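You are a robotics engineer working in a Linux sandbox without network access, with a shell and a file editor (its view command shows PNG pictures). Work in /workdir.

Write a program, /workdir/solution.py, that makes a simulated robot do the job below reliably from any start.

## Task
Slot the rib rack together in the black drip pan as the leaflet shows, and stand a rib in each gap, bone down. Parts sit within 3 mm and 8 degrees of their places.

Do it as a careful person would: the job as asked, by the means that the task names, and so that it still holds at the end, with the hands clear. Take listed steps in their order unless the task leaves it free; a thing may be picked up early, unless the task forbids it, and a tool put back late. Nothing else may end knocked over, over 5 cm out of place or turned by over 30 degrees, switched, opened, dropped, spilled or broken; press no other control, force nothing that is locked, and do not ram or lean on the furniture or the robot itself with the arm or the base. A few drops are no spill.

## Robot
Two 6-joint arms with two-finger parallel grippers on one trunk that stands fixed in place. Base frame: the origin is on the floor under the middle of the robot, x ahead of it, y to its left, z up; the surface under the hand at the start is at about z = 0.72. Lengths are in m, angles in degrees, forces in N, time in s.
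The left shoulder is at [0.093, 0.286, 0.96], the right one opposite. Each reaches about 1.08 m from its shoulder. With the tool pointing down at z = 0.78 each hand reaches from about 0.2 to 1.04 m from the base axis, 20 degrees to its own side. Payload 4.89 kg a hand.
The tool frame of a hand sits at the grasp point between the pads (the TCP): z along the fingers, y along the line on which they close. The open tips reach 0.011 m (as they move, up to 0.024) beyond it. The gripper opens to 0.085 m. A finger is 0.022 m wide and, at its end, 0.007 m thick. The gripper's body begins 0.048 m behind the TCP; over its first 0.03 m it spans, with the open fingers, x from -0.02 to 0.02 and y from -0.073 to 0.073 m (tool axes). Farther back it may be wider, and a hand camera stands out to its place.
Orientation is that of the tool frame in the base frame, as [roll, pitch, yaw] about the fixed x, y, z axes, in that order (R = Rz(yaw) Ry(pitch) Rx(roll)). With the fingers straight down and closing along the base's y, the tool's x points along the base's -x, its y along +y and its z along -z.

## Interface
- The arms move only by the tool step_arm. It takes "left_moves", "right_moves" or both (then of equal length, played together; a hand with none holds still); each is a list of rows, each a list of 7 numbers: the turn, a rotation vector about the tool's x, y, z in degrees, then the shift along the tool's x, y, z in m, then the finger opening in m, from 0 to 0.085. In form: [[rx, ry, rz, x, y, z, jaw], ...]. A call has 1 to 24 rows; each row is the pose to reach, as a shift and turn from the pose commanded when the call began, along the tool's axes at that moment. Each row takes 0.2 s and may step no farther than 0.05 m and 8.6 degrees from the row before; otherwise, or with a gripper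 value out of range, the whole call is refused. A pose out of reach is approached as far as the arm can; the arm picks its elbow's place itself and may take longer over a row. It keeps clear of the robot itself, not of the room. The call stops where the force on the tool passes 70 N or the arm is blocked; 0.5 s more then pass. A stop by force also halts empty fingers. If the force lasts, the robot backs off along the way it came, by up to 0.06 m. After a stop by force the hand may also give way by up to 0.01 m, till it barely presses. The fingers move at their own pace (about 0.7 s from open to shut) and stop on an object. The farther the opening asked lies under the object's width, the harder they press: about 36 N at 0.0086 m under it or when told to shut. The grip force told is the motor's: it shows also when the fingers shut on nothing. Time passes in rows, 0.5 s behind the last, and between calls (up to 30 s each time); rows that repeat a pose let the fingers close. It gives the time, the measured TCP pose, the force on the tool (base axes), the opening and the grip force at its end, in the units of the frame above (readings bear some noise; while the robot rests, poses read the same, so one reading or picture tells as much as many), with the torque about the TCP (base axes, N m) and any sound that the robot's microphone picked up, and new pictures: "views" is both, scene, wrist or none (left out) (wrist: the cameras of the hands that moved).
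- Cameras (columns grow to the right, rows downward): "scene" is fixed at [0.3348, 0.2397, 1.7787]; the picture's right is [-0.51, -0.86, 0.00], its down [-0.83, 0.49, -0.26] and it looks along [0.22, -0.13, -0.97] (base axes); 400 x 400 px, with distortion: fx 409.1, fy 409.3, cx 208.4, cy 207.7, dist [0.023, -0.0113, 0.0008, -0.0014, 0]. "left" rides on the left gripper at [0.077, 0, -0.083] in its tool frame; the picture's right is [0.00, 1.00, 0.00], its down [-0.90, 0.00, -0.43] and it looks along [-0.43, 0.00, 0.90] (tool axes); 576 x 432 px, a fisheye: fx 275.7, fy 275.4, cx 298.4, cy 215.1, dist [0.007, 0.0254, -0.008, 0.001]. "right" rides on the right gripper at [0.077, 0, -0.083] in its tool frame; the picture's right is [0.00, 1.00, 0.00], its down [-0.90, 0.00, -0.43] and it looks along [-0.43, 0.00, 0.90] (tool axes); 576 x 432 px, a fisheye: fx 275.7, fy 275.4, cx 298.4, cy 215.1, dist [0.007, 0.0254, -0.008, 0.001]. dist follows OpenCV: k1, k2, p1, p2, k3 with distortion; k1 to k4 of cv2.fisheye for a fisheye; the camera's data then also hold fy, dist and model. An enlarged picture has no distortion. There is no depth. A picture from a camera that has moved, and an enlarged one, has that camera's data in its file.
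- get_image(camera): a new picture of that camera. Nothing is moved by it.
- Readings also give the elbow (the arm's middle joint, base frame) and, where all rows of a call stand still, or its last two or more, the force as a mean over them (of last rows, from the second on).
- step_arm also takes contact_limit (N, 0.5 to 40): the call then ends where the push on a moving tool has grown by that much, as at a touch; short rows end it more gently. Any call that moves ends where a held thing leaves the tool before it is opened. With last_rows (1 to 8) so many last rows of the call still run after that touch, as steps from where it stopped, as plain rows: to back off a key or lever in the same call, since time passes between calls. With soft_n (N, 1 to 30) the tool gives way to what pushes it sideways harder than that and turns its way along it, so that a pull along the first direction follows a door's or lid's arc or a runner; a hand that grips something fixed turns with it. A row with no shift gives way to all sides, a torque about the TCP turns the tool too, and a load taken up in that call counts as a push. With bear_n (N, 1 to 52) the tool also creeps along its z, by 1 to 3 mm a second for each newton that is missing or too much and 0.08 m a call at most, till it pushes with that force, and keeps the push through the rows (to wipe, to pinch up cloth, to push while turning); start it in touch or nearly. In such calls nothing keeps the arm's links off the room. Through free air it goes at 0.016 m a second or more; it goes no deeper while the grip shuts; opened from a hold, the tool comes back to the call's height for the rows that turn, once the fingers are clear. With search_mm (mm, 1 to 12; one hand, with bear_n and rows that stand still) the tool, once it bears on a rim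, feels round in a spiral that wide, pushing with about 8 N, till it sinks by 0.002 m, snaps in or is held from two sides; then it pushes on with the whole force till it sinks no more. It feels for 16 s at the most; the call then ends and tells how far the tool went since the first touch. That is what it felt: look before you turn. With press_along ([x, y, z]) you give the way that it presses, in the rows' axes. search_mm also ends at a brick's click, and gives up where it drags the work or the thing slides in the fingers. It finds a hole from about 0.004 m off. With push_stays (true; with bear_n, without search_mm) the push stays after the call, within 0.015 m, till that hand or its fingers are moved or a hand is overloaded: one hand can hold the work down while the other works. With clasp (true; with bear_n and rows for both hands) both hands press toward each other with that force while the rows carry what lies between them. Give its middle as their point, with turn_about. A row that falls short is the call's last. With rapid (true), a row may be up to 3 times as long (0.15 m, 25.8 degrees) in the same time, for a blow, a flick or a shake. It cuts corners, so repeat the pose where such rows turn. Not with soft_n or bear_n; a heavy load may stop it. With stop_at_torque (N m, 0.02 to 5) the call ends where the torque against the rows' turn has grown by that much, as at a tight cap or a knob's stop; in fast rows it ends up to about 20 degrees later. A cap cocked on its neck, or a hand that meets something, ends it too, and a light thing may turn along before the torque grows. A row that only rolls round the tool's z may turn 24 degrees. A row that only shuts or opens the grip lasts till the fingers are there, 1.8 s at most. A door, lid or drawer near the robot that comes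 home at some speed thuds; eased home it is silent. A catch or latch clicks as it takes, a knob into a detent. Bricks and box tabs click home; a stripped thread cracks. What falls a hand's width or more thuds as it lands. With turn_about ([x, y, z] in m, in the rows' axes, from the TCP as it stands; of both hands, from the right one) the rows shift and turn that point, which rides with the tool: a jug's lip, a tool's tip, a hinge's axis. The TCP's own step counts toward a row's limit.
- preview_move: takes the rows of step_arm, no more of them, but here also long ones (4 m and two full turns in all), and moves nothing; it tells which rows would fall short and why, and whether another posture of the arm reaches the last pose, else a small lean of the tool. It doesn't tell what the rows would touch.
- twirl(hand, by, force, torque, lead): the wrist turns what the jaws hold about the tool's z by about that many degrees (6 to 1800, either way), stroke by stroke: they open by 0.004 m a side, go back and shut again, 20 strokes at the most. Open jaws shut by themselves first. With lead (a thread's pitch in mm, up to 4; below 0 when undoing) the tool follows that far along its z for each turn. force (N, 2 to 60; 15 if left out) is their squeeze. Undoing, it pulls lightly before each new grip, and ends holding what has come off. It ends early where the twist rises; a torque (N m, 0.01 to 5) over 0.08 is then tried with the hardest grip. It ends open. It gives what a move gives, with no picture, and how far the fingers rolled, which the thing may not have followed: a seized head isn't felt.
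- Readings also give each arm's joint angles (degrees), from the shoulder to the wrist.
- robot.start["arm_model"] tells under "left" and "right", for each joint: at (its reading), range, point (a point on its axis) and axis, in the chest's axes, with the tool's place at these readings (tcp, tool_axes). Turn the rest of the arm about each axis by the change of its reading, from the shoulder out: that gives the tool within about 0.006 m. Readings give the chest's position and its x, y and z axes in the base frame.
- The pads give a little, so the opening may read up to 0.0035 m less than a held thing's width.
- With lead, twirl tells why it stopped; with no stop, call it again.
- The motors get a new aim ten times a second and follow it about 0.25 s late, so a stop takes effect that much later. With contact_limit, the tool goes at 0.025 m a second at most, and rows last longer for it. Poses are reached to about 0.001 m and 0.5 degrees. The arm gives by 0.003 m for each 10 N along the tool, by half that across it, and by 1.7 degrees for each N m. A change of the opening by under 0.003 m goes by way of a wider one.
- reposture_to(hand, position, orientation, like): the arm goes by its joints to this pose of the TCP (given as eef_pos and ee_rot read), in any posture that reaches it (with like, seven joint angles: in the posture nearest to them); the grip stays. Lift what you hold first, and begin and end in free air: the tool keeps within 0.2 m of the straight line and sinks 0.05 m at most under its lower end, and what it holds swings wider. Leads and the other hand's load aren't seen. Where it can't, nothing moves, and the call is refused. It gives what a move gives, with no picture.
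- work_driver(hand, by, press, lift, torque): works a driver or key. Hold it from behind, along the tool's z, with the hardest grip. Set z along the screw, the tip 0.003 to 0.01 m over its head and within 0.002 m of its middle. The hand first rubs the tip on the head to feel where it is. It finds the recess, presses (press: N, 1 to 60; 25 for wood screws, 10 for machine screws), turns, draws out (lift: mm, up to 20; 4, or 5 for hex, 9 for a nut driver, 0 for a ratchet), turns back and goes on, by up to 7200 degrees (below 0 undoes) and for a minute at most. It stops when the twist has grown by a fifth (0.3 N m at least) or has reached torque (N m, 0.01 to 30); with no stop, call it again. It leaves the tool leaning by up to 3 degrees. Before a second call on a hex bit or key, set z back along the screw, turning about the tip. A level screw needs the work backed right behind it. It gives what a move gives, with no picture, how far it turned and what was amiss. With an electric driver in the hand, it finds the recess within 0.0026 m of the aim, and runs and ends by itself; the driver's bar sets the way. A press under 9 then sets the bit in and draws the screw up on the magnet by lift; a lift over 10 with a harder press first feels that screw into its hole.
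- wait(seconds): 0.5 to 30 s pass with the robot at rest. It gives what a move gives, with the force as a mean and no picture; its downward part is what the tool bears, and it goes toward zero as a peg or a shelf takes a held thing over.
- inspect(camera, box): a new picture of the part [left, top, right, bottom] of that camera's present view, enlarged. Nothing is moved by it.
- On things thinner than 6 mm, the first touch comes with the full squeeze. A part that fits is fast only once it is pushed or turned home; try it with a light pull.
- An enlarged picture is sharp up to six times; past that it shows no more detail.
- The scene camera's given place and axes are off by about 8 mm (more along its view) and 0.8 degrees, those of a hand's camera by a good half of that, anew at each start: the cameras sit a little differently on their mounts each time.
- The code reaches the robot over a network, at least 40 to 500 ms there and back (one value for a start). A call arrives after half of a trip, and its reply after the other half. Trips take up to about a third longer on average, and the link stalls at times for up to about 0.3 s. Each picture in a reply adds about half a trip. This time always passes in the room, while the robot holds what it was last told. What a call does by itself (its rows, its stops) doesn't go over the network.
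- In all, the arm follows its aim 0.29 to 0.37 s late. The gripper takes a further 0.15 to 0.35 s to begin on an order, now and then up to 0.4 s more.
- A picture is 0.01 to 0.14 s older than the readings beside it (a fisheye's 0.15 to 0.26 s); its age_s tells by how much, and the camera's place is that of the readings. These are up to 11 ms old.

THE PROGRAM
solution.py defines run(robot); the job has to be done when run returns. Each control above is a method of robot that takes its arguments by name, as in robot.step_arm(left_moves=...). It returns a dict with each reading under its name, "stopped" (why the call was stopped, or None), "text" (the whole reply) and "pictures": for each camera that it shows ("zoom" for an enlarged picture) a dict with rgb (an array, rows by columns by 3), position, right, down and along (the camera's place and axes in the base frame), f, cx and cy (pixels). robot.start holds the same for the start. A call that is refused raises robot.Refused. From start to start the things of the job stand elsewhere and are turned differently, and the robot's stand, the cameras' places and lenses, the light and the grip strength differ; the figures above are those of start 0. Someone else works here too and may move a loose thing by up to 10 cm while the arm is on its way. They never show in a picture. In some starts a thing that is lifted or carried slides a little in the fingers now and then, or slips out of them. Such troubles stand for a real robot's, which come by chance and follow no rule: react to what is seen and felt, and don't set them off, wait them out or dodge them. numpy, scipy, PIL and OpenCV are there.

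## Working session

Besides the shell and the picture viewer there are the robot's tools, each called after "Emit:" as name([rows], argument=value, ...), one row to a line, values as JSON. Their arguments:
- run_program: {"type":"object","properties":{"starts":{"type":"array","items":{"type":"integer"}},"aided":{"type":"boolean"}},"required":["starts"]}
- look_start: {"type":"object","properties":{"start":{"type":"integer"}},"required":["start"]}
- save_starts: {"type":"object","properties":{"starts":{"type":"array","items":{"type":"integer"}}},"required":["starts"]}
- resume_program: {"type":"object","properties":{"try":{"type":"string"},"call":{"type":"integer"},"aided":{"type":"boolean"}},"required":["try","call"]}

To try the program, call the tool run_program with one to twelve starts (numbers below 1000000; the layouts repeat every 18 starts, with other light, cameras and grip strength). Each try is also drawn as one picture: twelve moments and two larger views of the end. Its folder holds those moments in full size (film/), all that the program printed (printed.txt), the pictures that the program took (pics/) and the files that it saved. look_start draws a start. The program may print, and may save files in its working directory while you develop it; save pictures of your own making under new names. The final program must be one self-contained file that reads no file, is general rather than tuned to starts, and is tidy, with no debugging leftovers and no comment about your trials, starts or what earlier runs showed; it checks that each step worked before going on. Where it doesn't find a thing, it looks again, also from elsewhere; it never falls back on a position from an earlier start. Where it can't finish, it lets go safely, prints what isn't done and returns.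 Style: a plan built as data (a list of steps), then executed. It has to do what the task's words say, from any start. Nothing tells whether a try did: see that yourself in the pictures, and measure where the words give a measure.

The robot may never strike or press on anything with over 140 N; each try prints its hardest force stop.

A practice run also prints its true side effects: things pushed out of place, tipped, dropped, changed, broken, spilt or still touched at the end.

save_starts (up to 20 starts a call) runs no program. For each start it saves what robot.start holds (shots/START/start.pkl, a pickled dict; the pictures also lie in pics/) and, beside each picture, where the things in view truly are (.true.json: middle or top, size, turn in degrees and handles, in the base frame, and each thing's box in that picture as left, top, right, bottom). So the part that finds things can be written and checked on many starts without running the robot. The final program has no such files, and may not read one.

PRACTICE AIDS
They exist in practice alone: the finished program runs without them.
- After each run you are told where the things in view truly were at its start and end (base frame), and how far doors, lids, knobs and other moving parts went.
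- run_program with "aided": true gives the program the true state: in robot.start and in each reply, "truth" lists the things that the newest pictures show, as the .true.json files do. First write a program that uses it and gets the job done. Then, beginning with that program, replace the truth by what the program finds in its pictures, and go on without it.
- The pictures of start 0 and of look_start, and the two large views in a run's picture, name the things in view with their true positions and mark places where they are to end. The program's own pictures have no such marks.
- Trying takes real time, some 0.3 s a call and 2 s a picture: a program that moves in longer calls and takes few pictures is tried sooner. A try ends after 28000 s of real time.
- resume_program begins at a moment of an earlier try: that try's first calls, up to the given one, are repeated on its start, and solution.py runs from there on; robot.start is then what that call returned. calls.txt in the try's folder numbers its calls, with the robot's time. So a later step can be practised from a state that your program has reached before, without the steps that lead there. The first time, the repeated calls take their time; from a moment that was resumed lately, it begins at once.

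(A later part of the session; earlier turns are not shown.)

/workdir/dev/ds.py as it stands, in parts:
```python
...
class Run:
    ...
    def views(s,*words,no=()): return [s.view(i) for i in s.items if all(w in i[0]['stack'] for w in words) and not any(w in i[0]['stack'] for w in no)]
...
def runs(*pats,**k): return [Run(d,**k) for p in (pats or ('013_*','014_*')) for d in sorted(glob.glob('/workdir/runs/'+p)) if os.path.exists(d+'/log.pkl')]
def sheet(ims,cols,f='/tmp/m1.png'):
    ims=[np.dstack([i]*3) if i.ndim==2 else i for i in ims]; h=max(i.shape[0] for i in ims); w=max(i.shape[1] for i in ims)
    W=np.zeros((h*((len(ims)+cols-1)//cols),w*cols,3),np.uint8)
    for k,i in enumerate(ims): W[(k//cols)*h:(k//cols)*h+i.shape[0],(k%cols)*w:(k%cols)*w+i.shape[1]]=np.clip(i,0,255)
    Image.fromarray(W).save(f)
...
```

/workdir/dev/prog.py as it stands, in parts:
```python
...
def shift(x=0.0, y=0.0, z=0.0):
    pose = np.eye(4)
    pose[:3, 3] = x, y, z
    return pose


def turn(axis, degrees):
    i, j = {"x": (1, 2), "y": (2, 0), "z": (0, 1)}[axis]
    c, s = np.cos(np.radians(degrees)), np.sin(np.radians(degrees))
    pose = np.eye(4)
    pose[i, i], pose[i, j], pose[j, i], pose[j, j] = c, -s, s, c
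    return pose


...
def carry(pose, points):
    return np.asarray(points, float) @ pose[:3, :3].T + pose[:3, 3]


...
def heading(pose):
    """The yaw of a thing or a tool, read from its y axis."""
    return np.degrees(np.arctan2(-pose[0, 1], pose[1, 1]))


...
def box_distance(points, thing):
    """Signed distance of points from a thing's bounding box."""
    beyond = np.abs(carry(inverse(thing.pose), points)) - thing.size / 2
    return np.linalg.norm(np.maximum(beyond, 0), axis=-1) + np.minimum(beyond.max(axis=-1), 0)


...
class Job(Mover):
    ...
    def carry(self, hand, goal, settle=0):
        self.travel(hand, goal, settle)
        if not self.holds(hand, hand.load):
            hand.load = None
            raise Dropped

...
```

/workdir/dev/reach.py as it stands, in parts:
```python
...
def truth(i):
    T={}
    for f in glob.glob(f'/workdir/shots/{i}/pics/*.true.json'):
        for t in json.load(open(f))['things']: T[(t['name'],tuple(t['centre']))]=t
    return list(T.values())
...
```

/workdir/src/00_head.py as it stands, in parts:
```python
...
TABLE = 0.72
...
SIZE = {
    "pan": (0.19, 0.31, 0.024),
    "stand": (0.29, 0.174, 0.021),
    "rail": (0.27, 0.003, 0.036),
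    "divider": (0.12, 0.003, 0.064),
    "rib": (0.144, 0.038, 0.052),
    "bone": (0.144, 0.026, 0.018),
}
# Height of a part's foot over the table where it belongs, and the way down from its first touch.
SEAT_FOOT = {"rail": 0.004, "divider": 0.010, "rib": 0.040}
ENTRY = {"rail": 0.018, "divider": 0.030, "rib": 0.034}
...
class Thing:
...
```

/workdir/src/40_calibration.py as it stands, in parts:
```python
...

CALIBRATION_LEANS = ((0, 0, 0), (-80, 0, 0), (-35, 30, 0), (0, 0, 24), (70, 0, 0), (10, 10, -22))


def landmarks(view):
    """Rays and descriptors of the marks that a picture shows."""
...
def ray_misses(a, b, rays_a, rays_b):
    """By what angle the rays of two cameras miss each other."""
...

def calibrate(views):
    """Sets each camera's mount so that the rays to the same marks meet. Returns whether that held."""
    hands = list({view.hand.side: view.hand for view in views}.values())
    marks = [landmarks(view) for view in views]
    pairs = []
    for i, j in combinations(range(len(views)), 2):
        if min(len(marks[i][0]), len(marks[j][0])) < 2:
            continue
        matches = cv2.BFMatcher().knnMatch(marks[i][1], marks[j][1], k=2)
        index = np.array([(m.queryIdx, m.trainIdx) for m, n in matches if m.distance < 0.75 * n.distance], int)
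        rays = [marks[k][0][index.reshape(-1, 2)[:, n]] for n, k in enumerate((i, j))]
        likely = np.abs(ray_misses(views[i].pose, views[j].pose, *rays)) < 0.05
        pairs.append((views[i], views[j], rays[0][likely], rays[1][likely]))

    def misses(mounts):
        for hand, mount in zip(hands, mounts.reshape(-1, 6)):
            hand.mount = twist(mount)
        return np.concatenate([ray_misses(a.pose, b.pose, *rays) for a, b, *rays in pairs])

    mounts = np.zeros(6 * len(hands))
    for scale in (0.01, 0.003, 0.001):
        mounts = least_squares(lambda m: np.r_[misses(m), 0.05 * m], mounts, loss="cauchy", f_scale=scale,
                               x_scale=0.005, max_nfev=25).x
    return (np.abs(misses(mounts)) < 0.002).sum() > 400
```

View /tmp/m1.png

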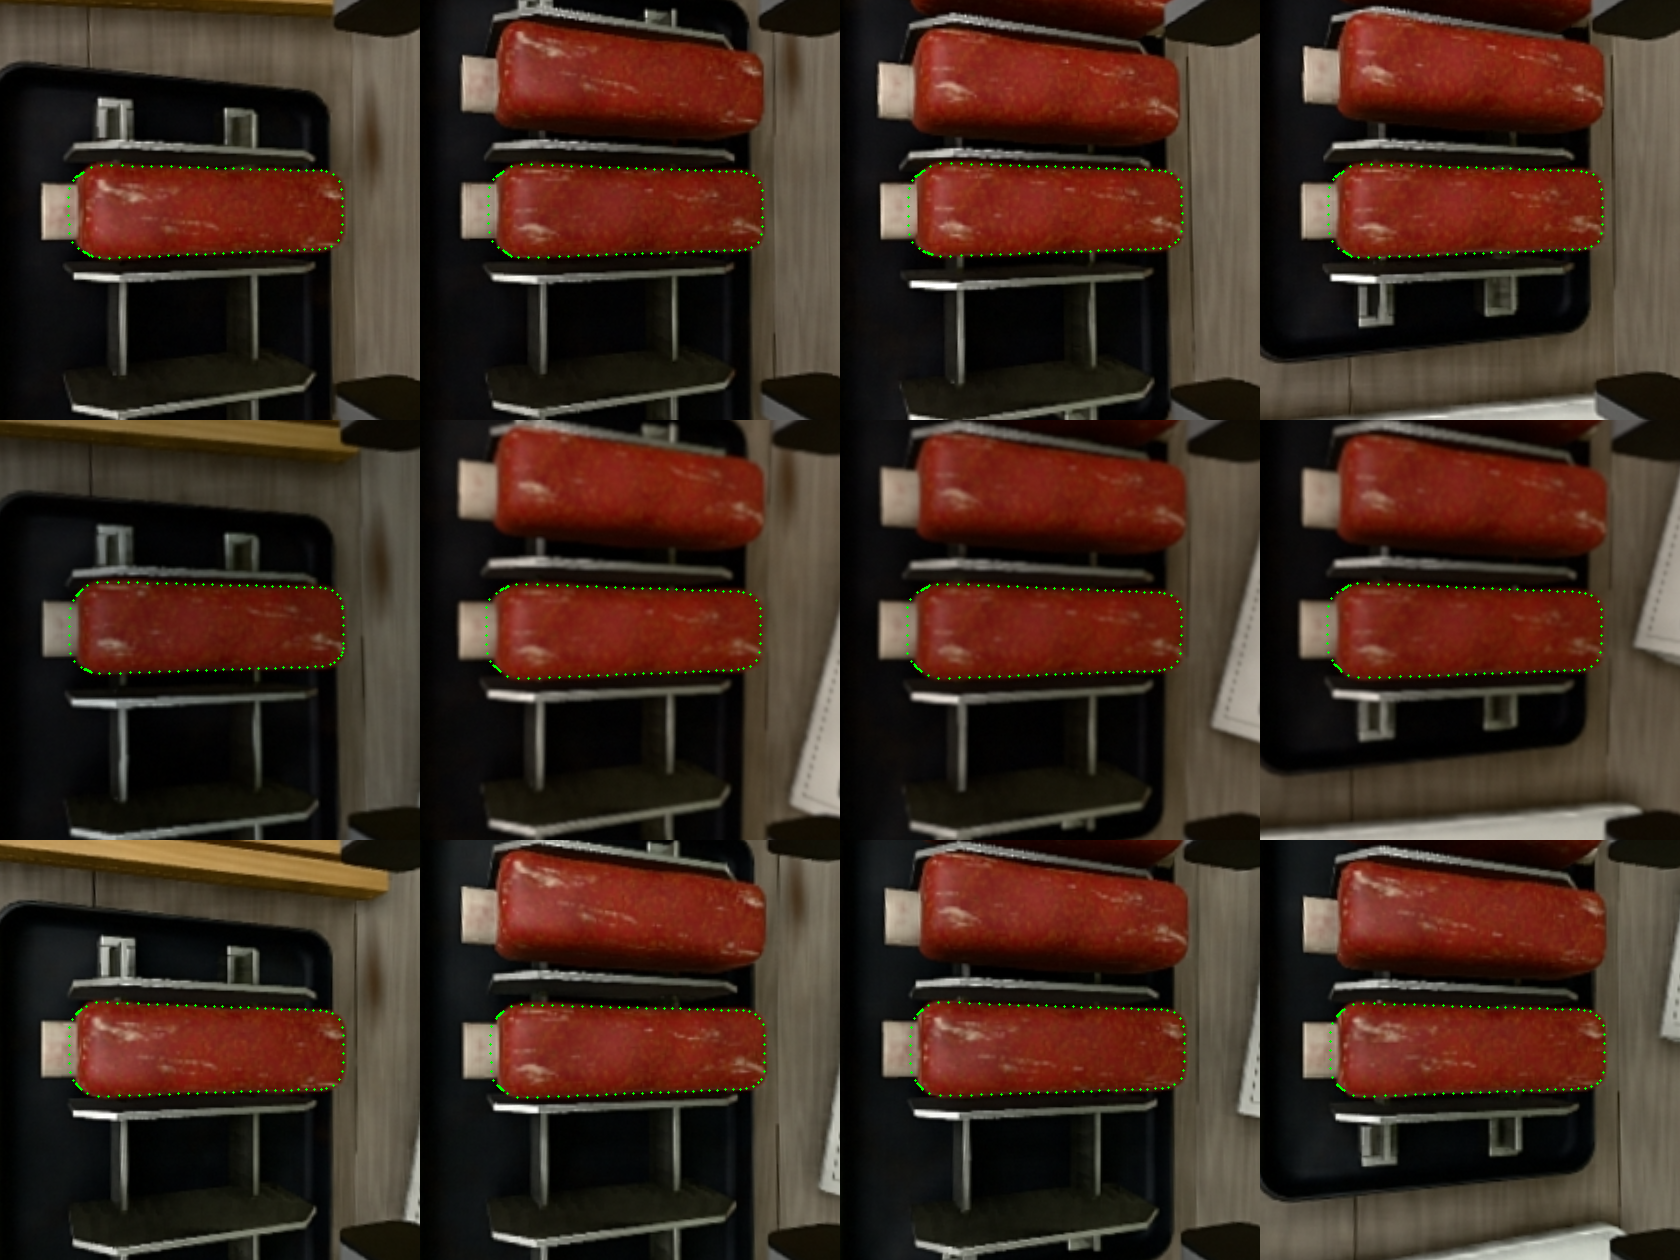

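```bash
cd /workdir/dev; cat > t.py <<'E'
from ds import *
from reach import truth
names=set(); ims=[]
for i in range(18):
    im=np.full((210,290,3),255,np.uint8)
    for t in truth(i):
        names.add(t['name'])
        if 'centre' not in t or 'size' not in t: continue
        c=np.array(t['centre']); s=t['size']; P=carry(shift(*c)@turn('z',t.get('yaw',0)),np.array([[1,1,0],[1,-1,0],[-1,-1,0],[-1,1,0]])*np.array(s)/2)
        col=(255,0,0) if 'beef' in t['name'] else (0,0,255) if 'leaflet' in t['name'] else (0,0,0) if 'pan' in t['name'] else (0,160,0) if 'cup' in t['name'] else (150,150,150)
        cv2.polylines(im,[np.c_[(0.52-P[:,1])*230,(1.3-P[:,0])*230].astype(np.int32)],True,col,1)
    cv2.putText(im,str(i),(3,205),0,0.5,(0,0,0)); cv2.rectangle(im,(0,0),(289,209),(0,0,0)); ims.append(im)
sheet(ims,6); print(names)
E
python3 t.py
```

```text
{'long slotted rail', 'glaze cup', 'black drip pan', 'slaw cup', 'brown takeaway box left lid wing', 'rubbed beef rib', 'brown takeaway box lid flap', 'divider plate', 'grooved plate stand', 'brown takeaway box left back ear', 'white rib tray'}
```

View /tmp/m1.png

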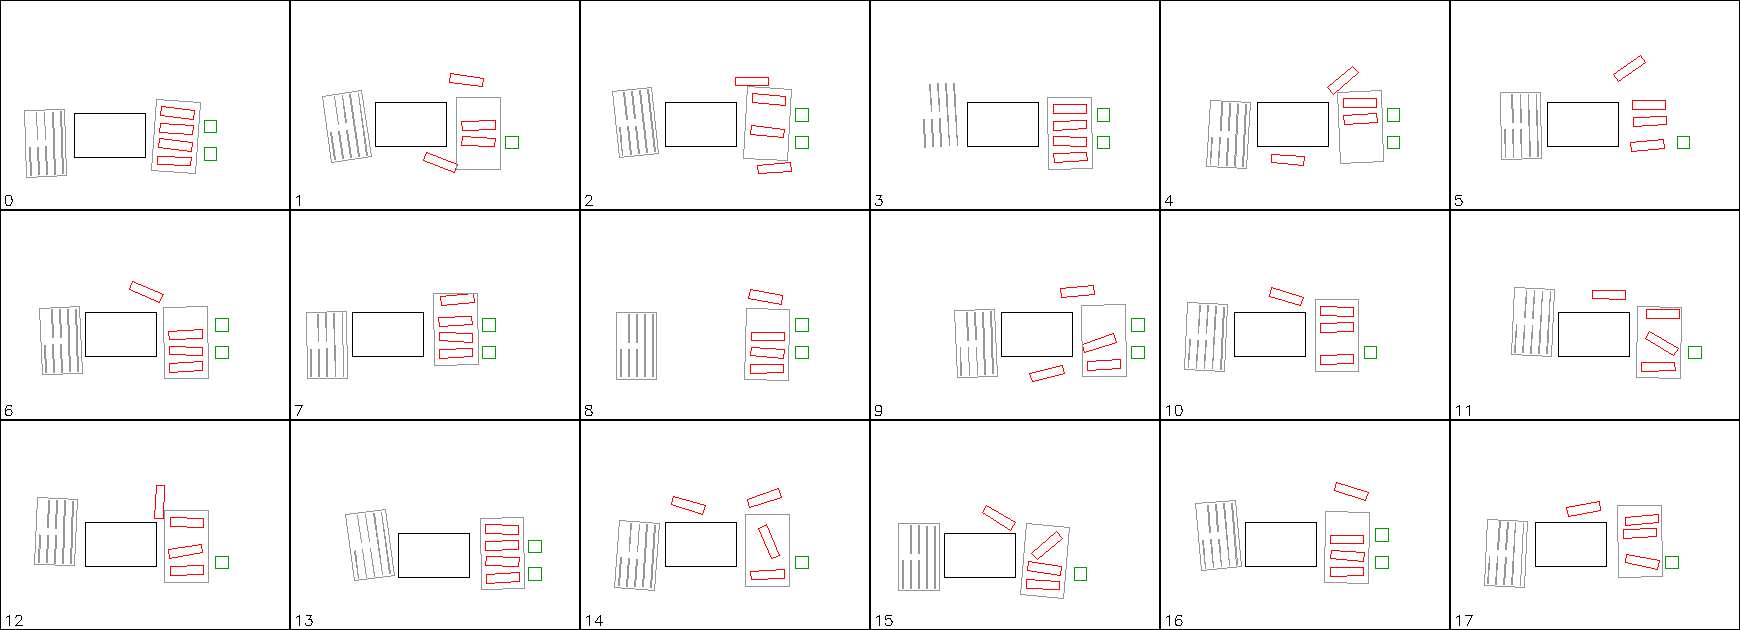

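```bash
cd /workdir; python3 - <<'E'
p='/workdir/src/40_calibration.py'; s=open(p).read()
s=s.replace('''CALIBRATION_LEANS = ((0, 0, 0), (-80, 0, 0), (-35, 30, 0), (0, 0, 24), (70, 0, 0), (10, 10, -22))


''','')
s=s.replace('''def calibrate(views):
    """Sets each camera's mount so that the rays to the same marks meet. Returns whether that held."""
''','''def meeting_points(a, b, rays_a, rays_b):
    """Where the rays of two cameras meet, for those that do so at a clear angle."""
    one, other = rays_a @ a[:3, :3].T, rays_b @ b[:3, :3].T
    normal = np.cross(one, other)
    distance = (np.cross(b[:3, 3] - a[:3, 3], other) * normal).sum(1) / np.maximum((normal ** 2).sum(1), 1e-9)
    meet = (np.abs(ray_misses(a, b, rays_a, rays_b)) < 0.002) & (np.linalg.norm(normal, axis=1) > 0.12) & (distance > 0)
    return (a[:3, 3] + distance[:, None] * one)[meet]


def calibrate(views):
    """Sets each camera's mount so that the rays to the same marks meet. Returns where they meet."""
''').replace('''    return (np.abs(misses(mounts)) < 0.002).sum() > 400
''','''    misses(mounts)
    return np.vstack([meeting_points(a.pose, b.pose, *rays) for a, b, *rays in pairs])


def find_leaflet(marks, pan):
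    """The leaning sheet behind the pan, from the printed marks that stand over the table there."""
    x, y, z = (marks - (*pan.place[:2], TABLE)).T
    foot = x - z * np.tan(np.radians(LEAFLET_LEAN))
    on = (z > 0.04) & (z < 0.27) & (foot > 0.1) & (foot < 0.45) & (np.abs(y) < 0.4)
    line = np.array([0.0, np.median(foot[on]) if on.any() else 0.0])
    for width in (0.03, 0.015, 0.01):
        on &= np.abs(foot - np.polyval(line, y)) < width
        if on.sum() < 20:
            return None
        line = np.polyfit(y[on], foot[on], 1)
    middle = np.percentile(y[on], (1, 99)).mean()
    place = shift(*(pan.place[:2] + (np.polyval(line, middle), middle)), TABLE)
    return Thing("leaflet", place @ turn("z", 90 - np.degrees(np.arctan(line[0]))) @ turn("x", LEAFLET_LEAN)
                 @ shift(0, -SIZE["leaflet"][1] / 2, SIZE["leaflet"][2] / 2))
''')
open(p,'w').write(s)
p='/workdir/src/00_head.py'; s=open(p).read()
s=s.replace('''    "bone": (0.144, 0.026, 0.018),
}''','''    "bone": (0.144, 0.026, 0.018),
    "leaflet": (0.44, 0.08, 0.28),
}
LEAFLET_LEAN = 20''')
open(p,'w').write(s)
E
cd dev; cat > t.py <<'E'
from ds import *
import re
for r in runs():
    V=r.views('survey'); P=V[0].get('pan')[0]
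    M=calibrate(V[:12]); L=find_leaflet(M,P)
    f=carry(L.pose,[[0,0.04,-0.14]])[0]
    x,y,z=(M-(*P.place[:2],TABLE)).T; on=np.abs(box_distance(M,L))<0.006
    print(r.name,len(M),on.sum(),'foot',f*1e3,'yaw',heading(L.pose).round(1),'yr',np.percentile(M[on,1],(1,99))*1e3)
E
python3 t.py; grep -l leaflet ../runs/01[34]*/*.txt ../runs/01[34]*/pics/*.json 2>/dev/null | head -3
```

```text
013_start38 2949 1280 foot [1038.33   -1.95  720.  ] yaw 91.5 yr [-193.26  176.17]
014_start36 2001 746 foot [905.87  33.37 720.  ] yaw 78.0 yr [-68.23 249.16]
014_start41 1621 484 foot [966.38  12.43 720.  ] yaw 80.6 yr [-210.9   202.86]
014_start43 2781 1159 foot [1031.58   71.61  720.  ] yaw 92.7 yr [-117.21  250.84]
014_start45 1953 768 foot [1014.4 -216.5  720. ] yaw 95.2 yr [-403.43  -29.04]
014_start48 2107 693 foot [1000.75   55.69  720.  ] yaw 89.8 yr [-100.88  221.83]
014_start50 2205 744 foot [1020.98   49.06  720.  ] yaw 92.8 yr [-134.64  240.57]
014_start53 2807 1443 foot [983.75 -26.72 720.  ] yaw 89.4 yr [-216.02  159.26]
```

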